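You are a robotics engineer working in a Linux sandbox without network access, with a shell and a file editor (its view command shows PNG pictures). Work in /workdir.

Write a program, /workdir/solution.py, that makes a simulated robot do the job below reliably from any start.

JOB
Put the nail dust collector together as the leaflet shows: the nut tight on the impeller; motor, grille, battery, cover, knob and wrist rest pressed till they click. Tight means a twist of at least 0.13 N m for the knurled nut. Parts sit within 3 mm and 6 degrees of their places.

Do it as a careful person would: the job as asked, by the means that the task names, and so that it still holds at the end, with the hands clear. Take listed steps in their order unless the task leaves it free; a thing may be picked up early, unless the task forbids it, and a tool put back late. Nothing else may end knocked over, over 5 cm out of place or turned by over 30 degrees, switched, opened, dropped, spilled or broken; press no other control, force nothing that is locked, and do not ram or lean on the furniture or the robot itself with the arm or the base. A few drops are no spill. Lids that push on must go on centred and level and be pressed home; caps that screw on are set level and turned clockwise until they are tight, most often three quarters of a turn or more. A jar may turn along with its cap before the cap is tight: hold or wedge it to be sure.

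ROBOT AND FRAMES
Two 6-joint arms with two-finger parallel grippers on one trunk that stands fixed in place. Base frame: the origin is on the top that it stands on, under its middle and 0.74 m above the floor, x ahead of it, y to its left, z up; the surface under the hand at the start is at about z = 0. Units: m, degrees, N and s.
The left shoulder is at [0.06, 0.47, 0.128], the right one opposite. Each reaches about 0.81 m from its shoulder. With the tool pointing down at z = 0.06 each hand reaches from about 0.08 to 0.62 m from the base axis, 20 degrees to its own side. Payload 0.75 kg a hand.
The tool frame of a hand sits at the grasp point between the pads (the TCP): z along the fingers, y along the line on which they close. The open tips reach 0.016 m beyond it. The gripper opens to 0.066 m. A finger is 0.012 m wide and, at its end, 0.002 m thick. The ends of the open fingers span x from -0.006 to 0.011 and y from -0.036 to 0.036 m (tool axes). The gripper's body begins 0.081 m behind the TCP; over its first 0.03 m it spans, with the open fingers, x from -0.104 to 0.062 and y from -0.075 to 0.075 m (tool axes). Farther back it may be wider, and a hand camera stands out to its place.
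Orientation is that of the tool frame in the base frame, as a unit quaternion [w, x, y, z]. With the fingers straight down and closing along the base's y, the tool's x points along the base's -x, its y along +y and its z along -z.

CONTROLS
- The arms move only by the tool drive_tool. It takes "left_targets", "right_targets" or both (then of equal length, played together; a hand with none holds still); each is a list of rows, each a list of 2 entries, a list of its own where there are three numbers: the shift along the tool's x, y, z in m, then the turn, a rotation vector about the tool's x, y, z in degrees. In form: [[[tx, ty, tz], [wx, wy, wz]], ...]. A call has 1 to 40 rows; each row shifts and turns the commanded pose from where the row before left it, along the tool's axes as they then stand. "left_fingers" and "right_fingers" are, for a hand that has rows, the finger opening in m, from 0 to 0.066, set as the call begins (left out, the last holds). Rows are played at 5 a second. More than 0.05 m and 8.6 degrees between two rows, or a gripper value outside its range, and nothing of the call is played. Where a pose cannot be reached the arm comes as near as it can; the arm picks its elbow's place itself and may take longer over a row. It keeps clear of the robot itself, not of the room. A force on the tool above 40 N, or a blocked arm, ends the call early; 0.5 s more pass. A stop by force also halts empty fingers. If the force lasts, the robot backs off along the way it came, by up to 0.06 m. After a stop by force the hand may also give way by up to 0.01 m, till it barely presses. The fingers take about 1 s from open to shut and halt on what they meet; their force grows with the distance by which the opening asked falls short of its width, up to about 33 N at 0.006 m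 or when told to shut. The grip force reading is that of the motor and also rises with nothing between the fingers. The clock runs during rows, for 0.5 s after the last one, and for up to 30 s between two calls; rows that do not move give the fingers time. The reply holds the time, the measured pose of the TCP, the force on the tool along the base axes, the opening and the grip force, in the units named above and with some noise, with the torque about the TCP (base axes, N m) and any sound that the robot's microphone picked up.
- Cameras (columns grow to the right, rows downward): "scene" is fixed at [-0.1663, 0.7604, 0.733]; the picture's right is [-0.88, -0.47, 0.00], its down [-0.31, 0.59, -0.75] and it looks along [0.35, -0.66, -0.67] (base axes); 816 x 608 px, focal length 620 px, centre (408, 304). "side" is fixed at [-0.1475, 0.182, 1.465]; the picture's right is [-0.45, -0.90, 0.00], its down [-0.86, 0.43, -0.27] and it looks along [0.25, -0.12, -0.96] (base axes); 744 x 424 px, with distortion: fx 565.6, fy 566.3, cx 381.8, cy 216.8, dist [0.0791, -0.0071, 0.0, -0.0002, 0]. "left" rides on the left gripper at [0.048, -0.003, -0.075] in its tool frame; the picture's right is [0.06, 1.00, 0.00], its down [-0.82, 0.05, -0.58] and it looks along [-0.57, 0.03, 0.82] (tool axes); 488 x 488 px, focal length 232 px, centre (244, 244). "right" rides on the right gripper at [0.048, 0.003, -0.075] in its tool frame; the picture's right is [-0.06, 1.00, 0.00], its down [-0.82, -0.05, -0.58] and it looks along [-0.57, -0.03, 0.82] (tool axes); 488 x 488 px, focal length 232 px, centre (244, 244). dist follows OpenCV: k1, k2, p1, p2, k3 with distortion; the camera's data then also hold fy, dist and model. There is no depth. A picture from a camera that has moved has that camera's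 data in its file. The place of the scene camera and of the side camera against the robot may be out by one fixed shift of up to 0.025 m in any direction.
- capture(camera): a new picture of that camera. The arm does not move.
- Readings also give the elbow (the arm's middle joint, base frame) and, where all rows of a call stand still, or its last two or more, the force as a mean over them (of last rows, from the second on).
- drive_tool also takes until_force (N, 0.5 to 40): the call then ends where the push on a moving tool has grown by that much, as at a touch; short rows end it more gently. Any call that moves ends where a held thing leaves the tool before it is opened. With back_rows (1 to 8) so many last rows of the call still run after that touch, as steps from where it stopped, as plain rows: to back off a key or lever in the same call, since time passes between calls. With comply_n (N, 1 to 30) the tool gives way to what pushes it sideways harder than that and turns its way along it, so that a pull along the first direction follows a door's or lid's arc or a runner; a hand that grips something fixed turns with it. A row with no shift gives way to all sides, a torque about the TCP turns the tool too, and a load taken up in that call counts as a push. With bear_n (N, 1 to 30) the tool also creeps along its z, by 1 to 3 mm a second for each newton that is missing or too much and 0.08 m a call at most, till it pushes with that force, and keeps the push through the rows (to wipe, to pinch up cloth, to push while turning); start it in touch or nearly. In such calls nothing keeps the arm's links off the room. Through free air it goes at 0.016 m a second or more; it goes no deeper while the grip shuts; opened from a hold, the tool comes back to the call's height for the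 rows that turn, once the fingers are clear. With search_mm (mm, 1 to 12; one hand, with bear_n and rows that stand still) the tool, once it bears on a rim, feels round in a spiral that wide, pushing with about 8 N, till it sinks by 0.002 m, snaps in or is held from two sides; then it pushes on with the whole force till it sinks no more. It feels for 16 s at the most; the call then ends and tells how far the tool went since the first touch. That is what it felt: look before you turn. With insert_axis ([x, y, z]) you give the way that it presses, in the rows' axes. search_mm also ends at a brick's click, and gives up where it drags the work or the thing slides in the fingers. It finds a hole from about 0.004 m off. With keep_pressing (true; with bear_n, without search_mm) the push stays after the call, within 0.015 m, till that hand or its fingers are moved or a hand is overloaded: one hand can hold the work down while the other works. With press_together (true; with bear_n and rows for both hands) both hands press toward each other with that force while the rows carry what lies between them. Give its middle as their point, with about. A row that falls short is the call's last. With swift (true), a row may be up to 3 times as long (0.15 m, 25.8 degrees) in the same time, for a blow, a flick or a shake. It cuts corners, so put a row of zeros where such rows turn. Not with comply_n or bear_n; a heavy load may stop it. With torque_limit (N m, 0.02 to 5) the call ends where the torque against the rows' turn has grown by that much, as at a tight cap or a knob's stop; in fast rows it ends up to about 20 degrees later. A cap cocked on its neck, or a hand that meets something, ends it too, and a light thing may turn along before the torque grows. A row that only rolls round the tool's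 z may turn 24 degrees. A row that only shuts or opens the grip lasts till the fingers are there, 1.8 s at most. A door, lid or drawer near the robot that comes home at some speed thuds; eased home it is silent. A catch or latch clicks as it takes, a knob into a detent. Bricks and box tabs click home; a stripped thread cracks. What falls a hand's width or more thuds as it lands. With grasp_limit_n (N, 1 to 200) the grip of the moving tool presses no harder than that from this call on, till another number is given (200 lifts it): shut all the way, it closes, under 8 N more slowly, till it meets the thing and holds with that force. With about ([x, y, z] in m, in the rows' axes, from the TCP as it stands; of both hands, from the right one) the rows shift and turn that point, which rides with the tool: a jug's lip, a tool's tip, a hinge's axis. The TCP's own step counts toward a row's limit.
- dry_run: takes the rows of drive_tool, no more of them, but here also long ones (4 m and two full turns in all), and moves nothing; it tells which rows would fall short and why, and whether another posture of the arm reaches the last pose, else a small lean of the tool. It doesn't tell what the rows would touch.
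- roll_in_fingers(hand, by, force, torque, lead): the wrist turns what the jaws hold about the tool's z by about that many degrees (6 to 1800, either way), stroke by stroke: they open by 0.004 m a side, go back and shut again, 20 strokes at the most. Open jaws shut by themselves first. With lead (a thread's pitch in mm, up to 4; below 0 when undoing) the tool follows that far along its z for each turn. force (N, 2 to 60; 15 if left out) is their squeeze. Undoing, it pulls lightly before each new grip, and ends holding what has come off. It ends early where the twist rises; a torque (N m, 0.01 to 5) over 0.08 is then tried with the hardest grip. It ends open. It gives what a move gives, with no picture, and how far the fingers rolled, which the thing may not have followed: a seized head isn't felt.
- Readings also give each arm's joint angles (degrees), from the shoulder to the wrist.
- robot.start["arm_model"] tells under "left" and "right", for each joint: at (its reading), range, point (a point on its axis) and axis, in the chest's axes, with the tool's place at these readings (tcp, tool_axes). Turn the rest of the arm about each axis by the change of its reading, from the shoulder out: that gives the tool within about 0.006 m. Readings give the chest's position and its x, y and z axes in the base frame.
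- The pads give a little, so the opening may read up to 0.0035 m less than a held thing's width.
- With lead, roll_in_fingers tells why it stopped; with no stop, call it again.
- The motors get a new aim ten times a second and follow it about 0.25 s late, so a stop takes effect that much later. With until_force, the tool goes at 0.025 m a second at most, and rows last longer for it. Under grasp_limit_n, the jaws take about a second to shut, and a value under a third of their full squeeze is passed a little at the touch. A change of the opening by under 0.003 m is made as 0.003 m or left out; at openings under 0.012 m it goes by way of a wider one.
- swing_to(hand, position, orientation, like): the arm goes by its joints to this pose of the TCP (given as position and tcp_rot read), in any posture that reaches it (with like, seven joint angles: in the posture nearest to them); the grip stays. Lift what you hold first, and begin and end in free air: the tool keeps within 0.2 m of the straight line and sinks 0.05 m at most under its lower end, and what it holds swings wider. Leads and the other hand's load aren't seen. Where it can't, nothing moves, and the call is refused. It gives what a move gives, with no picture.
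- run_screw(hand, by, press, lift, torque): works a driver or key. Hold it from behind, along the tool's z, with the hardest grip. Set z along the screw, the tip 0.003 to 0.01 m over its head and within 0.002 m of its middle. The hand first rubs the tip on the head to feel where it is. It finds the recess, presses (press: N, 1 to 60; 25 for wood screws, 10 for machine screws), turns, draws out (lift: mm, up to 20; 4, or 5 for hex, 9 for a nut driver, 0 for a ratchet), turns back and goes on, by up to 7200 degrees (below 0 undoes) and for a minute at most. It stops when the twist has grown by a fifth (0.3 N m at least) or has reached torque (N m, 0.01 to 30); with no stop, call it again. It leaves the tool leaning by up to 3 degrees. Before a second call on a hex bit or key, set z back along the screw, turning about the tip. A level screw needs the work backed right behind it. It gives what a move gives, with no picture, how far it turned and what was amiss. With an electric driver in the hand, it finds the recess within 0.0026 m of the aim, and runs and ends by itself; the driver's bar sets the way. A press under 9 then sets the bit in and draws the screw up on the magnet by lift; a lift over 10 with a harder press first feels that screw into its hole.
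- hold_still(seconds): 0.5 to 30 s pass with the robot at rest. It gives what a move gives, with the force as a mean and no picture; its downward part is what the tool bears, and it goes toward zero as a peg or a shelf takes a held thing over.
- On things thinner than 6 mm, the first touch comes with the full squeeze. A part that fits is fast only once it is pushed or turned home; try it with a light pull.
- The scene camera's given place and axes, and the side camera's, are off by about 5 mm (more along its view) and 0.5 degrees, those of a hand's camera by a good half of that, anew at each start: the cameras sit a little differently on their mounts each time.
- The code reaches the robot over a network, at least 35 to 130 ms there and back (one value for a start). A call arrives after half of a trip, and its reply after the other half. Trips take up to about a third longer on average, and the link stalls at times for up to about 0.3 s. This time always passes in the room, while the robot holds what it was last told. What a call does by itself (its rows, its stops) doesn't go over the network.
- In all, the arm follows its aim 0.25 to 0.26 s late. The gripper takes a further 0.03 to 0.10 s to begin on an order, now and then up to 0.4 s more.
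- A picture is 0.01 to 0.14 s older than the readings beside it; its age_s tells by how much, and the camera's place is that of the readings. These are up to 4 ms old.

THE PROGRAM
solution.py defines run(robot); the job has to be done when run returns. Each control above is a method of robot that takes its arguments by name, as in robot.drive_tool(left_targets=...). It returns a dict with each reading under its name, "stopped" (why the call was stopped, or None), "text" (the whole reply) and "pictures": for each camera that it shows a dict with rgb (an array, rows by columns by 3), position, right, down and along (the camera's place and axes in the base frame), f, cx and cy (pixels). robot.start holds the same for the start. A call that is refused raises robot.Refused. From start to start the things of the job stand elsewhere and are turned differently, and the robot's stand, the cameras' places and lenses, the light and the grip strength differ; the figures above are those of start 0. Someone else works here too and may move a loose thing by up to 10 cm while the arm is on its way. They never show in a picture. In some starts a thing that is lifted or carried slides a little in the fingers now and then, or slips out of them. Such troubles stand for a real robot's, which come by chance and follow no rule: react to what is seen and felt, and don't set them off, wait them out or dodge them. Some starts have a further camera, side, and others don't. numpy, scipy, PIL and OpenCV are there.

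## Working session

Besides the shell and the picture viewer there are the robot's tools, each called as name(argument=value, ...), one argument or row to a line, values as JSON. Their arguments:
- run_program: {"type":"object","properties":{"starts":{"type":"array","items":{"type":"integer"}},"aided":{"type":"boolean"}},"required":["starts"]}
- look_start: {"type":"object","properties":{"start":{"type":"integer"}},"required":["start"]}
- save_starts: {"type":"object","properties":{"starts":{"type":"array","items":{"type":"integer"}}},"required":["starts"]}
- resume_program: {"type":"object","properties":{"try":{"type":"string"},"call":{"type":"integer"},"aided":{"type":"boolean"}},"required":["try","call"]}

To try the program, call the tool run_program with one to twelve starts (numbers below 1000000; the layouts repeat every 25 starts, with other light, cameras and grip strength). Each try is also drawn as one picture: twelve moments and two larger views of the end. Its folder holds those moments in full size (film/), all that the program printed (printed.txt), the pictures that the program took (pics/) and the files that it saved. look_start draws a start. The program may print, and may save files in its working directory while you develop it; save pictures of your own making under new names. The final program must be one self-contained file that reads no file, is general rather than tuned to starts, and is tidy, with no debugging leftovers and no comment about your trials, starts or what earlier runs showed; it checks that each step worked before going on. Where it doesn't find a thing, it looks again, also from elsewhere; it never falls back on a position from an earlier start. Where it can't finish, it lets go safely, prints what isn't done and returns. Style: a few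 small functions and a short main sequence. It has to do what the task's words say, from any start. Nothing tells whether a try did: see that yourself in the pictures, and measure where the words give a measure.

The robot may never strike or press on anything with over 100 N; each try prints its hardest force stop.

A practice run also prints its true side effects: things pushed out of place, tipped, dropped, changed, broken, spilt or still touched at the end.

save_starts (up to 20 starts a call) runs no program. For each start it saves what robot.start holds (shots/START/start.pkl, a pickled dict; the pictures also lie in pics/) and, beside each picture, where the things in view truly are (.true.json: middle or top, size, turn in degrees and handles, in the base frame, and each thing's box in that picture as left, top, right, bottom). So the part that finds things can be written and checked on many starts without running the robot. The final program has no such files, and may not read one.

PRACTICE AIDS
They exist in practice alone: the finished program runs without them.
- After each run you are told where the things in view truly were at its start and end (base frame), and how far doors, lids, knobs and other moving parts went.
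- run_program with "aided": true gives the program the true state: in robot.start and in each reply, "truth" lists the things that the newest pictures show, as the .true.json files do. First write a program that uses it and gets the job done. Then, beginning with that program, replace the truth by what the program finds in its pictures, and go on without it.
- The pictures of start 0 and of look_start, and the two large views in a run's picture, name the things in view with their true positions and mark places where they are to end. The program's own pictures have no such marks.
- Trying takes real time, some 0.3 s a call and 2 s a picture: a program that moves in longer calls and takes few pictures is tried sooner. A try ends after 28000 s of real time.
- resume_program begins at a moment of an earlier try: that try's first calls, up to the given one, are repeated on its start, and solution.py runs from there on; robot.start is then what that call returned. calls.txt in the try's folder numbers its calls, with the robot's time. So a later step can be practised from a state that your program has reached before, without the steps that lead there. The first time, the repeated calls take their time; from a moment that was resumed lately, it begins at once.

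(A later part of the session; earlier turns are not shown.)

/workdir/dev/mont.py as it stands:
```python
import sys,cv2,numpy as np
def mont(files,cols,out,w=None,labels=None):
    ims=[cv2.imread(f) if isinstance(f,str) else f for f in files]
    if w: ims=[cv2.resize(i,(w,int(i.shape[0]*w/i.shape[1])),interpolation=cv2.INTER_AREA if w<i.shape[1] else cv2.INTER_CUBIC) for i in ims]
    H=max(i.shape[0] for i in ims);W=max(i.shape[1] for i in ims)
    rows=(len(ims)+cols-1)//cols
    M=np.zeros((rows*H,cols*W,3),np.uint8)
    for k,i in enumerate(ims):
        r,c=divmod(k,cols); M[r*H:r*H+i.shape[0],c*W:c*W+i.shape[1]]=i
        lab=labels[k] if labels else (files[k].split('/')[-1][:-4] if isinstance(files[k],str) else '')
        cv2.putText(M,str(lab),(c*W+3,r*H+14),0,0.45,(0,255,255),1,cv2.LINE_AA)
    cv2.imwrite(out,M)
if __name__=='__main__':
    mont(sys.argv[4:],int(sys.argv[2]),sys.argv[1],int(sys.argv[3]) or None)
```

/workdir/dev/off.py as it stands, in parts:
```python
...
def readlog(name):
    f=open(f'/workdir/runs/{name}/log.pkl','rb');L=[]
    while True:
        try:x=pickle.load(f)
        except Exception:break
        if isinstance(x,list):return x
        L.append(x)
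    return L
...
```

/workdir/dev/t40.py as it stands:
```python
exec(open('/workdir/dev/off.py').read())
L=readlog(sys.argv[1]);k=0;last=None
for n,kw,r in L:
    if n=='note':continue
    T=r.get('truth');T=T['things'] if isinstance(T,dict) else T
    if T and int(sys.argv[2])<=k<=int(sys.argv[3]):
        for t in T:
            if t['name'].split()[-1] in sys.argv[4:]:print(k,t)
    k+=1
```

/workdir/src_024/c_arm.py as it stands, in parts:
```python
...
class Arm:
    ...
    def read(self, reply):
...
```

```bash
cd /workdir && cat runs/024_start10/marks.txt | tr '\n' ' '; python3 dev/calls.py 024_start10 47 60;  python3 dev/calls.py 024_start10 505 524
```

```text
48 motor 61 motor 100 motor 118 motor 134 motor 147 over motor 170 impeller 185 over impeller 217 nut 229 over nut 344 filter 357 over filter 377 grille 391 over grille 406 battery 419 over battery 437 cover 449 over cover 470 knob 483 over knob 504 rest 519 rest 47 r 14 5.0s tips [ 279.6 -147.   163.3] z [18.5 27.4] q5 13 F [1.4, 1.5, -0.1] T -0.06 o 66.1 0.1 right_fingers=0.066 grasp_limit_n=200  
    misses {}
    cal {}
49 r 17 34.1s tips [  77.9 -171.7   92.5] z [-9.6 13.2] q5 -54 F [0.7, 2.1, 1.5] T -0.1 o 66.1 0.2 right_fingers=0.066 grasp_limit_n=200  
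    measure motor m0.49 [  59.3 -147.4   16.4] [-1.   1.   0.2] [-0.1  0.   2.7] 
51 r 10 3.2s tips [  68.1 -153.3   43.2] z [-11.1  13.3] q5 -60 F [0.8, -0.4, 3.2] T -0.03 o 38.8 0.0 right_fingers=0.039 grasp_limit_n=200  
    measure motor m0.51 [  59.2 -147.5   16.7] [-0.1 -0.2  0.3] [ 0.1 -0.  -2.3] 
53 r 8 2.7s tips [  66.2 -158.2   41.6] z [-10.2  13.4] q5 -56 F [-0.8, -1.0, 1.3] T -0.07 o 38.8 0.1  
54 r 8 2.3s tips [  65.8 -156.6   42.2] z [-10.3  13.9] q5 -57 F [-1.1, 0.4, -1.0] T -0.01 o 38.8 0.1  
55 r 10 2.6s tips [  59.8 -147.5   10.2] z [-10.4  13.7] q5 -59 F [0.9, 0.7, 2.8] T 0.0 o 38.8 0.1  
    measure motor m0.57 [  58.7 -146.9   16.4] [-0.5  0.6 -0.3] [-0.   0.   0.2] 
    pick {'name': 'motor', 'err': array([-0.26, -0.37,  0.23, -0.  ,  0.  ,  0.  ])}
57 r 6 2.5s tips [  58.6 -147.9   10. ] z [-10.5  13.7] q5 -59 F [1.4, -0.4, 4.1] T -0.01 o 31.1 33.1 right_fingers=0.0 grasp_limit_n=200  
    load motor m0.54 [-0.3 -0.1  0. ] [ 0.  -0.6 -0.2]
59 r 11 2.5s tips [  58.3 -150.4   67. ] z [-10.5  13.6] q5 -53 F [-0.3, 0.6, 0.0] T 0.01 o 0.0 25.2  stopped in row 6 (right hand): the held thing left the tool; the commanded pose is now the measured 
60 r 3 1.4s tips [  58.1 -150.4   67. ] z [-10.5  13.6] q5 -53 F [0.4, 1.6, 0.8] T 0.02 o 11.9 0.1 right_fingers=0.012 grasp_limit_n=200  
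505 r 15 3.8s tips [ 448.7 -340.7   96.6] z [0.  0.6] q5 -78 F [-6.1, -0.9, -0.1] T -0.07 o 66.1 0.0 right_fingers=0.066 grasp_limit_n=200  
    measure rest m0.94 [ 446.9 -345.8   -1.7] [ 0.1  1.  -1. ] [ 0.1 -0.   0.5] 
507 r 11 3.0s tips [ 446.9 -341.4   34.1] z [ 0.2 -0.2] q5 -78 F [1.3, 0.3, 3.2] T -0.02 o 47.9 0.1 right_fingers=0.048 grasp_limit_n=200  
    measure rest m0.96 [ 447.1 -346.    -1.3] [ 0.2 -0.2  0.4] [0. 0. 0.] 
509 r 8 2.4s tips [ 445.3 -342.8   33.2] z [-0.  -0.7] q5 -77 F [0.6, 1.0, 0.6] T -0.05 o 47.9 0.0  
510 r 8 2.2s tips [ 446.2 -343.4   33.3] z [ 0.3 -1. ] q5 -77 F [1.0, -0.2, -0.1] T -0.05 o 47.9 0.0  
511 r 9 2.4s tips [ 445.2 -341.4    5.2] z [-0.  -0.2] q5 -77 F [1.0, 0.5, 2.2] T -0.04 o 47.9 0.0  
    measure rest m0.88 [ 447.1 -346.7   -1.1] [-0.  -0.6  0.2] [ 0.  0. -0.] 
    pick {'name': 'rest', 'err': array([ 1.47, -2.23, -0.53,  0.  , -0.  ,  0.  ])}
513 r 6 2.2s tips [ 444.6 -341.6    4.4] z [-0.2 -0.1] q5 -78 F [-0.4, 0.1, 5.8] T 0.05 o 37.1 32.5 right_fingers=0.0 grasp_limit_n=200  
    load rest m0.90 [ 0.4 -0.1 -0.6] [0.1 0.  0.1]
515 r 13 3.4s tips [ 442.8 -341.3  105.9] z [-1.  -0.5] q5 -78 F [-0.2, 0.2, -4.7] T -0.08 o 37.1 33.2  
    load rest m0.74 [-0.2  0.1  0.5] [ 0.1 -0.3  0. ]
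517 r 14 3.6s tips [ 382.5 -106.   115. ] z [0.1 0.3] q5 -40 F [1.4, 2.5, 0.7] T -0.02 o 0.0 25.6  stopped in row 12 (right hand): the held thing left the tool; the commanded pose is now the measured
518 r 3 1.4s tips [ 383.4 -106.6  114.9] z [0.3 0.1] q5 -40 F [2.0, 1.2, 2.3] T 0.01 o 11.9 0.1 right_fingers=0.012 grasp_limit_n=200  
519 r 7 2.0s tips [ 382.9 -105.7  132.7] z [1.2 0.5] q5 -40 F [-0.5, -2.1, -2.9] T -0.02 o 11.9 0.1  
520 r 21 4.9s tips [ 315.2 -466.3  279.8] z [-8.9  1.2] q5 3 F [5.7, -0.2, 3.1] T 0.08 o 11.9 0.0  
521 l 8 2.2s tips [274.7 541.5 272.3] z [-9.8 -3. ] q5 1 F [3.7, 0.4, 2.4] T 0.02 o 66.1 0.0 left_fingers=0.066 grasp_limit_n=200  
523 l 12 3.2s tips [263.4 365.4 278.8] z [-8.6  4.4] q5 1 F [0.0, 1.5, -0.3] T -0.06 o 66.1 0.1 left_fingers=0.066 grasp_limit_n=200  
```

```bash
cd /workdir && python3 dev/calls.py 024_start10 98 147 | cut -c1-170; python3 dev/t40.py 024_start10 98 147 motor | awk '{$2="";$3="";$4=""; print}' | uniq -f1 | cut -c1-170
```

```text
98 r 3 1.2s tips [  60.2 -151.8   12.5] z [10.6 16.7] q5 -5 F [-0.1, 2.7, -3.9] T 0.07 o 39.5 0.0  
    measure motor m0.32 [  54.1 -151.8   22.3] [-0.5  0.  -0.1] [-7.2  6.6  2.7] 
100 r 13 3.8s tips [  59.9 -156.5  127. ] z [10.7 16. ] q5 -18 F [0.4, 0.6, -3.7] T -0.03 o 39.5 0.1  
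101 r 7 4.4s tips [  39.3 -173.8  100.7] z [10.2 17.6] q5 -11 F [0.1, 5.0, 0.9] T -0.01 o 66.1 0.0 right_fingers=0.066 grasp_limit_n=200  
    measure motor m0.46 [  51.8 -154.9   22.5] [-2.8 -3.   0.1] [0.  0.1 2.2] 
103 r 10 3.3s tips [  48.3 -166.1   49.6] z [ 9.5 17.4] q5 -11 F [-1.5, 0.5, 1.8] T -0.05 o 38.8 0.1 right_fingers=0.039 grasp_limit_n=200  
    measure motor m0.44 [  51.6 -155.    22.3] [-0.2 -0.1 -0.2] [0.  0.  0.5] 
105 r 8 2.7s tips [  49.2 -167.2   49.2] z [ 9.7 17.1] q5 -11 F [-0.8, 1.3, -0.2] T -0.04 o 38.8 0.2  
106 r 8 2.2s tips [  49.  -166.    49.5] z [ 9.6 17.4] q5 -12 F [0.7, 3.3, 0.4] T 0.02 o 38.8 0.2  
107 r 10 2.6s tips [  55.6 -153.2   12.8] z [ 9.6 17.4] q5 -9 F [-0.2, -0.1, 2.9] T -0.01 o 38.8 0.1  
    measure motor m0.35 [  51.7 -155.    22.6] [0.1 0.  0.3] [-0.1 -0.1 -1.1] 
    pick {'name': 'motor', 'err': array([-1.07, -0.59,  0.78,  0.  ,  0.  , -0.01])}
109 r 6 2.6s tips [  55.8 -152.7   12.8] z [ 9.5 17.7] q5 -8 F [-0.3, 2.3, 4.4] T 0.0 o 31.1 33.2 right_fingers=0.0 grasp_limit_n=200  
    load motor m0.38 [-0.4  0.1  1.8] [-0.1 -0.8  1.4]
111 r 11 3.0s tips [  56.2 -155.7   94.8] z [ 9.5 17.1] q5 -19 F [0.0, 0.3, -5.1] T 0.0 o 31.1 32.4  
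    load motor m0.48 [-0.7 -0.1  1. ] [ 0.  -0.8 -0.3]
113 r 14 3.7s tips [  87.6 -153.    96.6] z [ -0.6 -19.2] q5 -1 F [-0.9, -6.1, -2.5] T 0.09 o 31.1 32.8  
    load motor m0.57 [-0.4 -0.1  0.7] [ 0.  -0.6 -0. ]
115 r 9 2.6s tips [  90.9 -155.6   33.2] z [  0.3 -20.9] q5 -2 F [0.1, -0.9, 1.8] T -0.12 o 31.1 33.1  
116 r 8 2.3s tips [  89.6 -156.1    9.7] z [  0.  -21.2] q5 -2 F [-0.4, -0.2, 0.9] T -0.07 o 31.1 32.5  
117 r 3 1.4s tips [  89.4 -156.9    9.1] z [ -0.1 -21.5] q5 -2 F [0.3, -2.8, 1.9] T -0.02 o 43.0 0.0 right_fingers=0.043 grasp_limit_n=200  
118 r 10 2.6s tips [  90.2 -124.8   87.1] z [ -0.3 -22.3] q5 -3 F [0.6, -2.6, -3.4] T -0.02 o 43.0 0.0  
119 r 11 10.8s tips [  90.1 -174.6  102.3] z [ 0.3 17.8] q5 -5 F [1.1, 4.7, 0.1] T 0.1 o 66.1 0.1 right_fingers=0.066 grasp_limit_n=200  
    measure motor m0.44 [  90.  -151.1   15.8] [-0.  -1.1 -0.6] [ 0.4  0.  -0.4] 
121 r 11 3.4s tips [  89.2 -162.    40.3] z [-0.3 17. ] q5 -6 F [-0.9, 0.6, 3.2] T -0.02 o 38.8 0.0 right_fingers=0.039 grasp_limit_n=200  
    measure motor m0.48 [  89.6 -151.    16.3] [-0.4  0.1  0.5] [ 0.  -0.   0.2] 
123 r 10 3.3s tips [  90.5 -152.4   10.3] z [ 0.1 16.8] q5 -6 F [0.9, -0.3, 3.0] T 0.05 o 38.8 0.0  
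    measure motor m0.53 [  89.3 -151.    16.2] [-0.2  0.1 -0.1] [ 0.1 -0.1  0.1] 
    pick {'name': 'motor', 'err': array([-0.9 ,  0.8 , -0.44,  0.01,  0.  ,  0.  ])}
125 r 6 2.6s tips [  90.1 -151.5   10.1] z [ 0.  16.9] q5 -6 F [0.3, 1.1, 4.3] T -0.02 o 31.1 33.7 right_fingers=0.0 grasp_limit_n=200  
    load motor m0.51 [ 0.1 -0.1 -0.5] [ 0.1 -0.5  0.7]
127 r 11 3.1s tips [  90.3 -152.8   97.2] z [-0.  16.8] q5 -4 F [0.5, 0.0, -4.5] T 0.04 o 31.1 33.2  
    load motor m0.60 [ 0.2  0.  -0.4] [-0.  -0.  -0.1]
129 r 14 3.7s tips [  88.6 -152.1  102.5] z [-17.5 -29.7] q5 21 F [-2.2, -7.3, -0.8] T 0.08 o 31.1 33.2  
    load motor m0.66 [ 0.1  0.  -0.1] [ 0.  -0.1 -0.1]
131 r 9 2.6s tips [  87.4 -154.5   26. ] z [-17.2 -30.7] q5 18 F [-0.2, 0.5, 0.3] T -0.07 o 31.1 32.7  
132 r 8 2.2s tips [  86.  -153.     7.7] z [-17.6 -30.3] q5 18 F [-1.2, 0.6, 1.9] T -0.02 o 31.1 33.1  
133 r 3 1.4s tips [  85.7 -153.4    6.4] z [-17.7 -30.5] q5 18 F [-0.3, -1.8, 1.6] T -0.06 o 43.0 0.1 right_fingers=0.043 grasp_limit_n=200  
134 r 10 2.6s tips [ 111.8 -105.9   77.3] z [-17.6 -30.5] q5 19 F [-2.9, -7.7, -0.7] T 0.04 o 43.0 0.0  
135 r 14 6.3s tips [  90.1 -147.7   99.9] z [0.1 0.1] q5 -16 F [1.0, 5.6, 0.5] T -0.07 o 66.1 0.1 right_fingers=0.066 grasp_limit_n=200  
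    measure motor m0.62 [  91.3 -145.     0.5] [1.3 5.  0.5] [ 0.   0.  -0.1] 
137 r 10 2.8s tips [  90.7 -143.3   50.5] z [-0.3  0.1] q5 -16 F [-0.9, 0.4, 2.2] T -0.04 o 38.8 0.0 right_fingers=0.039 grasp_limit_n=200  
    measure motor m0.52 [  90.9 -144.8    0.9] [-0.3  0.2  0.4] [-0.  -0.   0.2] 
139 r 8 2.5s tips [  91.3 -142.9   50.4] z [-0.2  0.3] q5 -17 F [-0.3, -2.1, 0.2] T 0.03 o 38.8 0.1  
140 r 8 2.2s tips [  90.8 -142.5   50.5] z [-0.4  0.3] q5 -17 F [-1.2, -3.6, 0.6] T 0.0 o 38.8 0.1  
141 r 11 2.8s tips [  90.2 -140.6    9.4] z [-0.   0.3] q5 -17 F [0.1, 0.3, 2.5] T 0.05 o 38.8 0.0  
    measure motor m0.45 [  90.5 -144.7    0.6] [-0.5  0.1 -0.3] [0.1 0.  0.1] 
    pick {'name': 'motor', 'err': array([ 0.08, -1.75,  0.54, -0.01, -0.  , -0.01])}
143 r 6 2.4s tips [  90.3 -140.8    9.2] z [0.2 0.3] q5 -16 F [1.7, 1.8, 4.9] T 0.05 o 28.7 32.7 right_fingers=0.0 grasp_limit_n=200  
    load motor m0.47 [-0.3  0.1 -0.4] [-0.2 -0.5 -0. ]
145 r 12 3.3s tips [  91.1 -144.7  111.4] z [ 0.2 -0.8] q5 -16 F [0.7, -0.2, -3.7] T -0.02 o 28.7 33.5  
    load motor m0.54 [-0.1  0.  -0.3] [-0.  -0.4  0. ]
147 r 14 3.9s tips [290.6 -68.1 110.9] z [-0.4  0.3] q5 19 F [-4.0, -7.3, -2.1] T 0.09 o 28.7 33.1  
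98    'centre': [0.069, -0.165, 0.012], 'size': [0.032, 0.032, 0.04], 'yaw': -69.0, 'tilt': 119, 'foot_top_z': [-0.014, 0.038]}
100    'centre': [0.067, -0.167, 0.012], 'size': [0.032, 0.032, 0.04], 'yaw': -82.0, 'tilt': 119, 'foot_top_z': [-0.016, 0.04]}
109    'centre': [0.068, -0.166, 0.012], 'size': [0.032, 0.032, 0.04], 'yaw': -79.0, 'tilt': 119, 'foot_top_z': [-0.016, 0.039]}
111    'centre': [0.067, -0.169, 0.093], 'size': [0.032, 0.032, 0.04], 'yaw': -79.0, 'tilt': 119, 'foot_top_z': [0.066, 0.121]}
113    'centre': [0.089, -0.168, 0.103], 'size': [0.032, 0.032, 0.04], 'yaw': -82.0, 'tilt': 93, 'foot_top_z': [0.086, 0.12]}
115    'centre': [0.092, -0.171, 0.04], 'size': [0.032, 0.032, 0.04], 'yaw': -80.0, 'tilt': 91, 'foot_top_z': [0.023, 0.056]}
116    'centre': [0.091, -0.171, 0.017], 'size': [0.032, 0.032, 0.04], 'yaw': -64.0, 'tilt': 91, 'foot_top_z': [0.0, 0.033]}
117    'centre': [0.091, -0.172, 0.015], 'size': [0.032, 0.032, 0.04], 'yaw': -90.0, 'tilt': 95, 'foot_top_z': [-0.003, 0.032]}
125    'centre': [0.092, -0.172, 0.015], 'size': [0.032, 0.032, 0.04], 'yaw': -90.0, 'tilt': 95, 'foot_top_z': [-0.003, 0.032]}
127    'centre': [0.091, -0.173, 0.102], 'size': [0.032, 0.032, 0.04], 'yaw': -88.0, 'tilt': 95, 'foot_top_z': [0.084, 0.12]}
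129    'centre': [0.086, -0.159, 0.121], 'size': [0.032, 0.032, 0.04], 'yaw': 60.0, 'tilt': 41, 'foot_top_z': [0.095, 0.147]}
131    'centre': [0.085, -0.161, 0.045], 'size': [0.032, 0.032, 0.04], 'yaw': 61.0, 'tilt': 40, 'foot_top_z': [0.019, 0.07]}
132    'centre': [0.084, -0.16, 0.026], 'size': [0.032, 0.032, 0.04], 'yaw': 60.0, 'tilt': 41, 'foot_top_z': [0.001, 0.052]}
133    'centre': [0.092, -0.146, 0.02], 'size': [0.032, 0.032, 0.04], 'yaw': 60.0, 'tilt': 0, 'foot_top_z': [0.0, 0.04]}
143    'centre': [0.093, -0.146, 0.02], 'size': [0.032, 0.032, 0.04], 'yaw': 60.0, 'tilt': 0, 'foot_top_z': [0.0, 0.04]}
145    'centre': [0.093, -0.149, 0.122], 'size': [0.032, 0.032, 0.04], 'yaw': 60.0, 'tilt': 1, 'foot_top_z': [0.101, 0.142]}
147    'centre': [0.289, -0.071, 0.122], 'size': [0.032, 0.032, 0.04], 'yaw': 0.0, 'tilt': 1, 'foot_top_z': [0.102, 0.143]}
```

```bash
cd /workdir && cat runs/024_start20/marks.txt | tr '\n' ' '; python3 dev/calls.py 024_start20 48 125 | cut -c1-170; python3 dev/t40.py 024_start20 48 125 motor | awk '{$2="";$3="";$4=""; print}' | uniq -f1 | cut -c1-170
```

```text
48 motor 68 motor 79 motor 96 motor 113 motor 126 over motor 146 impeller 164 over impeller 182 nut 199 nut 211 over nut 319 filter 332 over filter 347 grille 362 over grille 379 battery 397 battery 413 over battery 425 cover 437 over cover 454 knob 466 over knob 483 rest 496 over rest     misses {}
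    cal {}
49 r 40 38.6s tips [ 559.  -316.9   92.8] z [-14.9  14.3] q5 56 F [-14.5, -3.2, -2.1] T -0.07 o 66.1 0.0 right_fingers=0.066 grasp_limit_n=200  
50 r 2 1.0s tips [ 561.7 -316.5   90.7] z [-14.9  14.3] q5 56 F [-14.8, -3.3, -3.3] T -0.01 o 66.1 0.0 right_fingers=0.066 grasp_limit_n=200  
    measure motor m0.44 [ 540.3 -298.2   16.7] [-2.5 -0.4  0.1] [-0.  -0.   0.4] 
52 r 10 3.1s tips [ 545.2 -298.9   37.5] z [-14.5  12.7] q5 54 F [13.6, 3.2, -0.7] T -0.03 o 38.8 0.0 right_fingers=0.039 grasp_limit_n=200  
    measure motor m0.46 [ 540.  -298.1   16.3] [-0.3  0.1 -0.4] [0.  0.1 0.2] 
54 r 8 2.7s tips [ 546.1 -302.2   49.9] z [-13.7  13.1] q5 54 F [1.8, 0.5, 3.3] T -0.03 o 38.8 0.1  
55 r 8 2.2s tips [ 545.6 -303.9   45. ] z [-14.1  12.9] q5 54 F [0.0, 0.3, 1.9] T -0.06 o 38.8 0.2  
56 r 8 2.1s tips [ 545.5 -302.6   43.4] z [-14.2  12.7] q5 54 F [2.8, 0.3, 2.2] T -0.07 o 38.8 0.0  
57 r 10 2.6s tips [ 535.5 -293.9    9.4] z [-14.4  12.7] q5 53 F [0.5, -0.2, 2.1] T 0.08 o 38.8 0.0  
    measure motor m0.37 [ 540.  -298.6   16. ] [-0.  -0.6 -0.3] [-0.  -0.  -0.4] 
    pick {'name': 'motor', 'err': array([ 0.79, -0.82, -0.96,  0.  ,  0.  , -0.01])}
59 r 6 2.4s tips [ 535.2 -293.5    8.6] z [-14.6  12.8] q5 53 F [-3.3, -2.9, 3.4] T 0.04 o 31.1 33.0 right_fingers=0.0 grasp_limit_n=200  
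    load motor m0.45 [-1.2 -0.   0.9] [ 0.  -1.1 -0.1]
61 r 12 3.2s tips [ 533.4 -293.9   91.7] z [-15.5  12.5] q5 57 F [-0.8, -0.2, -4.0] T 0.04 o 31.1 32.8  
    load motor m0.52 [-0.1 -0.1  0.3] [ 0.  -0.3  0. ]
63 r 24 5.6s tips [ 412.2 -300.2  104.9] z [-18.6   0.3] q5 21 F [2.0, 0.8, 1.4] T -0.06 o 31.1 33.0  
    load motor m0.56 [-0.5 -0.1  0.4] [-0.  -0.7  0.4]
65 r 9 2.5s tips [ 407.  -297.5   31.5] z [-21.2  -0. ] q5 20 F [1.2, 0.5, 1.8] T -0.02 o 31.1 32.9  
66 r 8 2.2s tips [ 407.8 -300.6   11.8] z [-21.4  -0.7] q5 19 F [1.7, 0.7, 1.1] T -0.06 o 31.1 33.1  
67 r 3 1.4s tips [ 407.7 -300.7   11.6] z [-21.4  -0.7] q5 19 F [1.0, 0.6, 1.8] T -0.08 o 43.0 0.1 right_fingers=0.043 grasp_limit_n=200  
68 r 10 2.5s tips [ 439.5 -300.5   93.6] z [-21.9  -1.1] q5 20 F [-8.7, -3.1, -1.2] T 0.06 o 43.0 0.1  
69 r 15 11.8s tips [ 372.1 -298.9   91.3] z [29.2  0.5] q5 62 F [4.4, 2.9, 0.5] T -0.01 o 66.1 0.1 right_fingers=0.066 grasp_limit_n=200  
    measure motor m0.35 [ 407.5 -304.7   20.6] [-7.5 -4.7  4.3] [  9.6 -25.5  -1.7] 
71 r 31 13.3s tips [ 359.3 -316.7   89.2] z [28.1  8.6] q5 -133 F [3.0, 4.0, -0.2] T -0.07 o 66.1 0.0 right_fingers=0.066 grasp_limit_n=200  
    measure motor m0.48 [ 406.9 -304.7   20.8] [-0.6 -0.1  0.2] [-0.1 -0.   2.1] 
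73 r 10 3.0s tips [ 381.4 -309.9   43.7] z [27.5  9.5] q5 -135 F [-5.2, -1.1, 1.3] T -0.05 o 38.8 0.0 right_fingers=0.039 grasp_limit_n=200  
    measure motor m0.41 [ 407.2 -304.8   20.7] [ 0.3 -0.1 -0. ] [ 0.   0.1 -0.1] 
75 r 8 2.6s tips [ 385.4 -310.2   47.2] z [28.2  9.5] q5 -133 F [0.3, 0.8, 3.3] T -0.07 o 38.8 0.1  
76 r 8 2.2s tips [ 383.2 -310.    46.1] z [27.7  9.5] q5 -135 F [1.7, 0.0, -0.5] T 0.0 o 38.8 0.0  
77 r 11 2.7s tips [ 402.6 -303.6   10.3] z [27.7  9.6] q5 -126 F [-3.8, -1.2, 1.0] T 0.02 o 38.8 0.0  
    measure motor m0.30 [ 407.3 -305.3   20.7] [ 0.2 -0.5 -0.1] [0.  0.1 0.1] 
79 r 13 3.7s tips [ 400.7 -305.4  125.4] z [27.4  9.1] q5 -144 F [-1.3, 0.8, -4.1] T -0.03 o 38.8 0.0  
80 r 31 10.4s tips [ 373.2 -317.6   97.2] z [25.2  9.9] q5 32 F [3.6, 0.9, 1.2] T 0.07 o 66.1 0.0 right_fingers=0.066 grasp_limit_n=200  
    measure motor m0.40 [ 408.1 -304.6   20.6] [ 0.9  0.2 -0.1] [-0.  -0.1  1.4] 
82 r 10 3.0s tips [ 391.7 -309.4   44.2] z [23.8 10.2] q5 30 F [-3.4, -1.4, 0.8] T 0.0 o 38.8 0.0 right_fingers=0.039 grasp_limit_n=200  
    measure motor m0.42 [ 407.9 -304.6   20.9] [-0.2 -0.   0.3] [-0.   0.   0.5] 
84 r 8 2.7s tips [ 394.1 -309.6   47.5] z [24.1 10.5] q5 27 F [1.2, 1.1, 3.1] T 0.01 o 38.8 0.1  
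85 r 8 2.2s tips [ 393.2 -310.4   46.9] z [24.  10.3] q5 28 F [2.8, 0.5, -1.0] T 0.05 o 38.8 0.0  
86 r 10 2.5s tips [ 405.9 -304.8   11.2] z [23.4 10.2] q5 28 F [-4.6, -2.8, 1.5] T -0.01 o 38.8 0.1  
87 r 3 1.2s tips [ 408.1 -304.6   12.2] z [23.8 10.3] q5 28 F [-1.4, 0.3, -2.0] T 0.0 o 38.8 0.1  
    measure motor m0.41 [ 407.6 -304.9   21.4] [-0.4 -0.2  0.5] [ 0.1  0.1 -2. ] 
    pick {'name': 'motor', 'err': array([ 0.58,  1.23,  1.04,  0.  , -0.  ,  0.  ])}
89 r 6 2.5s tips [ 408.8 -305.    12.4] z [24.  10.1] q5 29 F [-2.3, -1.7, -0.1] T 0.03 o 31.1 33.2 right_fingers=0.0 grasp_limit_n=200  
    load motor m0.32 [ 0.2 -0.1 -0.2] [-0.1 -0.5 -0.1]
91 r 11 2.9s tips [ 408.2 -306.    94.3] z [24.1 10. ] q5 27 F [-0.2, 0.3, -4.6] T -0.05 o 31.1 32.8  
92 r 11 2.8s tips [ 413.4 -278.1   98.4] z [ 0.2 -0.4] q5 0 F [-5.8, -3.4, -2.0] T -0.04 o 31.1 33.3  
93 r 9 2.4s tips [ 415.9 -275.5   30.7] z [-0.3  0.6] q5 -3 F [1.4, 0.8, 1.7] T -0.07 o 31.1 33.2  
94 r 9 2.3s tips [ 412.7 -277.5    8.4] z [-0.5  0.4] q5 -3 F [-2.9, -2.7, 5.4] T -0.06 o 31.1 32.6  
95 r 3 2.2s tips [ 412.2 -277.7    8.5] z [-0.6  0.4] q5 -3 F [-0.2, -0.3, -0.3] T 0.03 o 43.0 0.0 right_fingers=0.043 grasp_limit_n=200  
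96 r 10 2.6s tips [ 411.3 -280.9   93.9] z [-1.1 -0.3] q5 -3 F [-0.9, -0.3, -4.3] T -0.02 o 43.0 0.0  
97 r 10 9.8s tips [ 378.8 -296.9   94. ] z [25.5 14.9] q5 -3 F [5.9, 2.7, 0.1] T -0.01 o 66.1 0.1 right_fingers=0.066 grasp_limit_n=200  
    measure motor m0.46 [ 415.3 -276.2   15.7] [ 0.3 -1.2 -0.7] [ 0.2 -0.3 -1.6] 
99 r 10 3.2s tips [ 399.1 -286.3   39.6] z [25.2 13.8] q5 0 F [-4.3, -3.7, 1.5] T 0.03 o 38.8 0.1 right_fingers=0.039 grasp_limit_n=200  
    measure motor m0.52 [ 415.4 -276.9   16. ] [ 0.1 -0.6  0.3] [ 0.   0.  -0.5] 
101 r 8 2.7s tips [ 398.4 -285.4   39.4] z [25.  13.7] q5 2 F [-1.3, -0.2, -1.2] T -0.05 o 38.8 0.0  
102 r 10 2.6s tips [ 414.7 -274.4   10.6] z [25.8 13.5] q5 6 F [-4.2, -1.8, 1.3] T -0.03 o 38.8 0.1  
    measure motor m0.59 [ 415.  -277.    16.4] [-0.3 -0.2  0.4] [-0.   0.1  0.3] 
    pick {'name': 'motor', 'err': array([ 1.36, -2.13,  0.22, -0.  ,  0.  ,  0.01])}
104 r 6 2.5s tips [ 414.5 -272.9   11. ] z [25.6 13.9] q5 4 F [-2.6, -2.2, 1.5] T -0.05 o 31.1 33.2 right_fingers=0.0 grasp_limit_n=200  
    load motor m0.59 [ 0.8 -0.1 -0.5] [-0.5  0.  -1.7]
106 r 11 3.0s tips [ 412.  -272.2   96.6] z [24.7 14.1] q5 1 F [-1.7, 2.0, -5.0] T -0.05 o 31.1 33.9  
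    load motor m0.61 [ 0.1 -0.1 -0.2] [-0.2 -0.   0.2]
108 r 19 4.6s tips [ 417.8 -280.4  102.6] z [  0.7 -32.8] q5 -45 F [-6.3, -5.7, -1.3] T 0.02 o 31.1 33.0  
    load motor m0.52 [0.  0.2 0. ] [-0.2  0.1 -0.1]
110 r 9 2.5s tips [ 416.9 -278.7   23.6] z [  1.2 -32.4] q5 -38 F [-0.1, -0.3, 1.3] T -0.01 o 31.1 32.6  
111 r 8 2.2s tips [ 416.1 -279.3    3.4] z [  1.3 -32.7] q5 -36 F [-0.9, -0.8, 3.7] T 0.04 o 31.1 33.1  
112 r 3 2.2s tips [ 415.8 -279.7    3.7] z [  1.2 -32.9] q5 -36 F [-1.6, -1.6, 0.6] T 0.0 o 43.0 0.1 right_fingers=0.043 grasp_limit_n=200  
113 r 10 2.7s tips [ 412.  -229.2   76.8] z [  1.  -33.5] q5 -38 F [-6.2, -7.0, 0.2] T 0.01 o 43.0 0.0  
114 r 14 5.3s tips [ 419.6 -272.2   98.4] z [0.  0.7] q5 -16 F [6.8, 4.7, 0.6] T 0.08 o 66.1 0.1 right_fingers=0.066 grasp_limit_n=200  
    measure motor m0.59 [ 415.7 -272.4    2.3] [0.7 2.6 2.3] [ 0.1 -0.1 -0.2] 
116 r 9 2.5s tips [ 417.7 -270.1   55. ] z [0.6 0.1] q5 -15 F [1.5, 0.0, 2.5] T 0.09 o 38.8 0.0 right_fingers=0.039 grasp_limit_n=200  
    measure motor m0.55 [ 415.6 -272.9    1.9] [-0.1 -0.4 -0.4] [-0. -0. -0.] 
118 r 8 2.3s tips [ 416.7 -269.5   50.8] z [-0. -0.] q5 -14 F [0.6, 0.3, 2.4] T -0.11 o 38.8 0.2  
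119 r 8 2.2s tips [ 416.6 -271.8   50.7] z [ 0.  -0.5] q5 -15 F [2.5, 0.9, 1.2] T -0.03 o 38.8 0.0  
120 r 10 2.6s tips [ 416.9 -271.2   11.4] z [-0.2 -0.2] q5 -15 F [1.0, 1.8, 2.5] T -0.03 o 38.8 0.1  
    measure motor m0.50 [ 416.2 -272.6    1. ] [ 0.6  0.2 -0.9] [-0.  -0.   0.1] 
    pick {'name': 'motor', 'err': array([ 0.33, -0.03, -0.48,  0.  , -0.  ,  0.01])}
122 r 6 2.2s tips [ 416.3 -271.5    9.8] z [-0.2 -0. ] q5 -15 F [0.8, 1.2, 4.2] T -0.03 o 28.7 32.6 right_fingers=0.0 grasp_limit_n=200  
    load motor m0.58 [-0.8 -0.1 -0.9] [ 0.2 -0.2  0. ]
124 r 12 3.2s tips [ 413.4 -272.4  109.3] z [-0.8 -0.4] q5 -15 F [0.2, 0.8, -4.3] T 0.0 o 28.7 33.9  
    load motor m0.60 [ 0.1  0.  -0.7] [-0.1 -0.3  0.1]
48    'centre': [0.526, -0.29, 0.015], 'size': [0.032, 0.032, 0.04], 'yaw': 137.0, 'tilt': 95, 'foot_top_z': [-0.003, 0.032]}
61    'centre': [0.525, -0.29, 0.098], 'size': [0.032, 0.032, 0.04], 'yaw': 125.0, 'tilt': 94, 'foot_top_z': [0.08, 0.116]}
63    'centre': [0.4, -0.304, 0.111], 'size': [0.032, 0.032, 0.04], 'yaw': -177.0, 'tilt': 96, 'foot_top_z': [0.093, 0.129]}
65    'centre': [0.395, -0.301, 0.038], 'size': [0.032, 0.032, 0.04], 'yaw': -176.0, 'tilt': 93, 'foot_top_z': [0.021, 0.055]}
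66    'centre': [0.396, -0.304, 0.018], 'size': [0.032, 0.032, 0.04], 'yaw': 174.0, 'tilt': 93, 'foot_top_z': [0.001, 0.035]}
67    'centre': [0.391, -0.307, 0.012], 'size': [0.032, 0.032, 0.04], 'yaw': -160.0, 'tilt': 118, 'foot_top_z': [-0.014, 0.038]}
89    'centre': [0.391, -0.308, 0.012], 'size': [0.032, 0.032, 0.04], 'yaw': -159.0, 'tilt': 118, 'foot_top_z': [-0.015, 0.038]}
91    'centre': [0.391, -0.309, 0.093], 'size': [0.032, 0.032, 0.04], 'yaw': -160.0, 'tilt': 119, 'foot_top_z': [0.067, 0.12]}
92    'centre': [0.399, -0.289, 0.105], 'size': [0.032, 0.032, 0.04], 'yaw': -151.0, 'tilt': 94, 'foot_top_z': [0.088, 0.123]}
93    'centre': [0.402, -0.287, 0.038], 'size': [0.032, 0.032, 0.04], 'yaw': -134.0, 'tilt': 94, 'foot_top_z': [0.02, 0.055]}
94    'centre': [0.399, -0.289, 0.015], 'size': [0.032, 0.032, 0.04], 'yaw': -133.0, 'tilt': 94, 'foot_top_z': [-0.002, 0.033]}
95    'centre': [0.398, -0.289, 0.015], 'size': [0.032, 0.032, 0.04], 'yaw': -152.0, 'tilt': 95, 'foot_top_z': [-0.003, 0.032]}
104    'centre': [0.397, -0.286, 0.015], 'size': [0.032, 0.032, 0.04], 'yaw': -147.0, 'tilt': 95, 'foot_top_z': [-0.003, 0.033]}
106    'centre': [0.395, -0.286, 0.101], 'size': [0.032, 0.032, 0.04], 'yaw': -143.0, 'tilt': 95, 'foot_top_z': [0.083, 0.119]}
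107    'centre': [0.395, -0.286, 0.101], 'size': [0.032, 0.032, 0.04], 'yaw': -142.0, 'tilt': 95, 'foot_top_z': [0.083, 0.119]}
108    'centre': [0.419, -0.289, 0.124], 'size': [0.032, 0.032, 0.04], 'yaw': 90.0, 'tilt': 30, 'foot_top_z': [0.098, 0.15]}
110    'centre': [0.418, -0.287, 0.045], 'size': [0.032, 0.032, 0.04], 'yaw': 90.0, 'tilt': 30, 'foot_top_z': [0.019, 0.07]}
111    'centre': [0.417, -0.288, 0.025], 'size': [0.032, 0.032, 0.04], 'yaw': 89.0, 'tilt': 30, 'foot_top_z': [-0.001, 0.05]}
112    'centre': [0.417, -0.276, 0.02], 'size': [0.032, 0.032, 0.04], 'yaw': 89.0, 'tilt': 0, 'foot_top_z': [0.0, 0.04]}
122    'centre': [0.417, -0.275, 0.02], 'size': [0.032, 0.032, 0.04], 'yaw': 89.0, 'tilt': 0, 'foot_top_z': [0.0, 0.04]}
124    'centre': [0.414, -0.277, 0.12], 'size': [0.032, 0.032, 0.04], 'yaw': 90.0, 'tilt': 1, 'foot_top_z': [0.099, 0.14]}
```

```bash
cd /workdir && cat > dev/t82.py <<'EOF'
exec(open('/workdir/dev/off.py').read())
from collections import defaultdict
D=defaultdict(list)
for run in sys.argv[1:]:
    for n,kw,r in readlog(run)[1:]:
        if n=='note' and kw['tag'] in('measure','load','after'):D[kw['name'],kw['tag']].append(kw['match'])
for k in sorted(D):print(k,len(D[k]),np.sort(D[k])[:8].round(2),np.median(D[k]).round(2))
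EOF
python3 dev/t82.py $(ls runs | grep ^024); cat runs/024_start16/marks.txt | tr '\n' ' ' | grep -o "[0-9]* knob.*"; cat runs/024_start19/marks.txt | tr '\n' ' ' | grep -o "[0-9]* battery.*"
```

```text
('battery', 'after') 1 [0.94] 0.94
('battery', 'load') 52 [0.56 0.61 0.64 0.67 0.68 0.71 0.73 0.73] 0.85
('battery', 'measure') 27 [0.44 0.45 0.47 0.49 0.52 0.54 0.55 0.57] 0.61
('cover', 'load') 43 [0.61 0.64 0.65 0.66 0.67 0.67 0.67 0.69] 0.8
('cover', 'measure') 31 [0.81 0.83 0.87 0.89 0.9  0.9  0.9  0.9 ] 0.94
('filter', 'after') 8 [0.68 0.7  0.73 0.74 0.75 0.76 0.78 0.79] 0.74
('filter', 'load') 48 [0.7  0.71 0.72 0.74 0.75 0.75 0.76 0.76] 0.8
('filter', 'measure') 27 [0.08 0.13 0.74 0.74 0.75 0.76 0.77 0.78] 0.81
('grille', 'load') 59 [0.56 0.59 0.59 0.59 0.6  0.6  0.6  0.61] 0.68
('grille', 'measure') 24 [0.53 0.56 0.59 0.59 0.59 0.59 0.59 0.61] 0.63
('impeller', 'after') 8 [0.65 0.66 0.69 0.69 0.74 0.74 0.75 0.78] 0.72
('impeller', 'load') 48 [0.49 0.5  0.51 0.53 0.54 0.54 0.57 0.58] 0.63
('impeller', 'measure') 24 [0.55 0.56 0.59 0.6  0.6  0.6  0.61 0.64] 0.74
('knob', 'load') 51 [0.61 0.62 0.62 0.63 0.64 0.65 0.68 0.68] 0.74
('knob', 'measure') 21 [0.54 0.55 0.58 0.58 0.6  0.65 0.66 0.68] 0.74
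('motor', 'load') 80 [0.32 0.38 0.45 0.45 0.45 0.47 0.48 0.49] 0.61
('motor', 'measure') 69 [0.3  0.32 0.35 0.35 0.37 0.4  0.41 0.41] 0.53
('nut', 'after') 1 [0.72] 0.72
('nut', 'load') 84 [0.5  0.51 0.52 0.52 0.54 0.55 0.59 0.59] 0.7
('nut', 'measure') 42 [0.   0.   0.47 0.53 0.54 0.56 0.57 0.59] 0.69
('rest', 'load') 38 [0.74 0.78 0.81 0.81 0.82 0.83 0.84 0.84] 0.87
('rest', 'measure') 21 [0.88 0.88 0.89 0.91 0.92 0.92 0.93 0.94] 0.96
435 knob 447 over knob 493 rest 506 over rest 
368 battery 384 over battery 424 cover 437 over cover 459 knob 470 over knob 485 rest 496 over rest 
```

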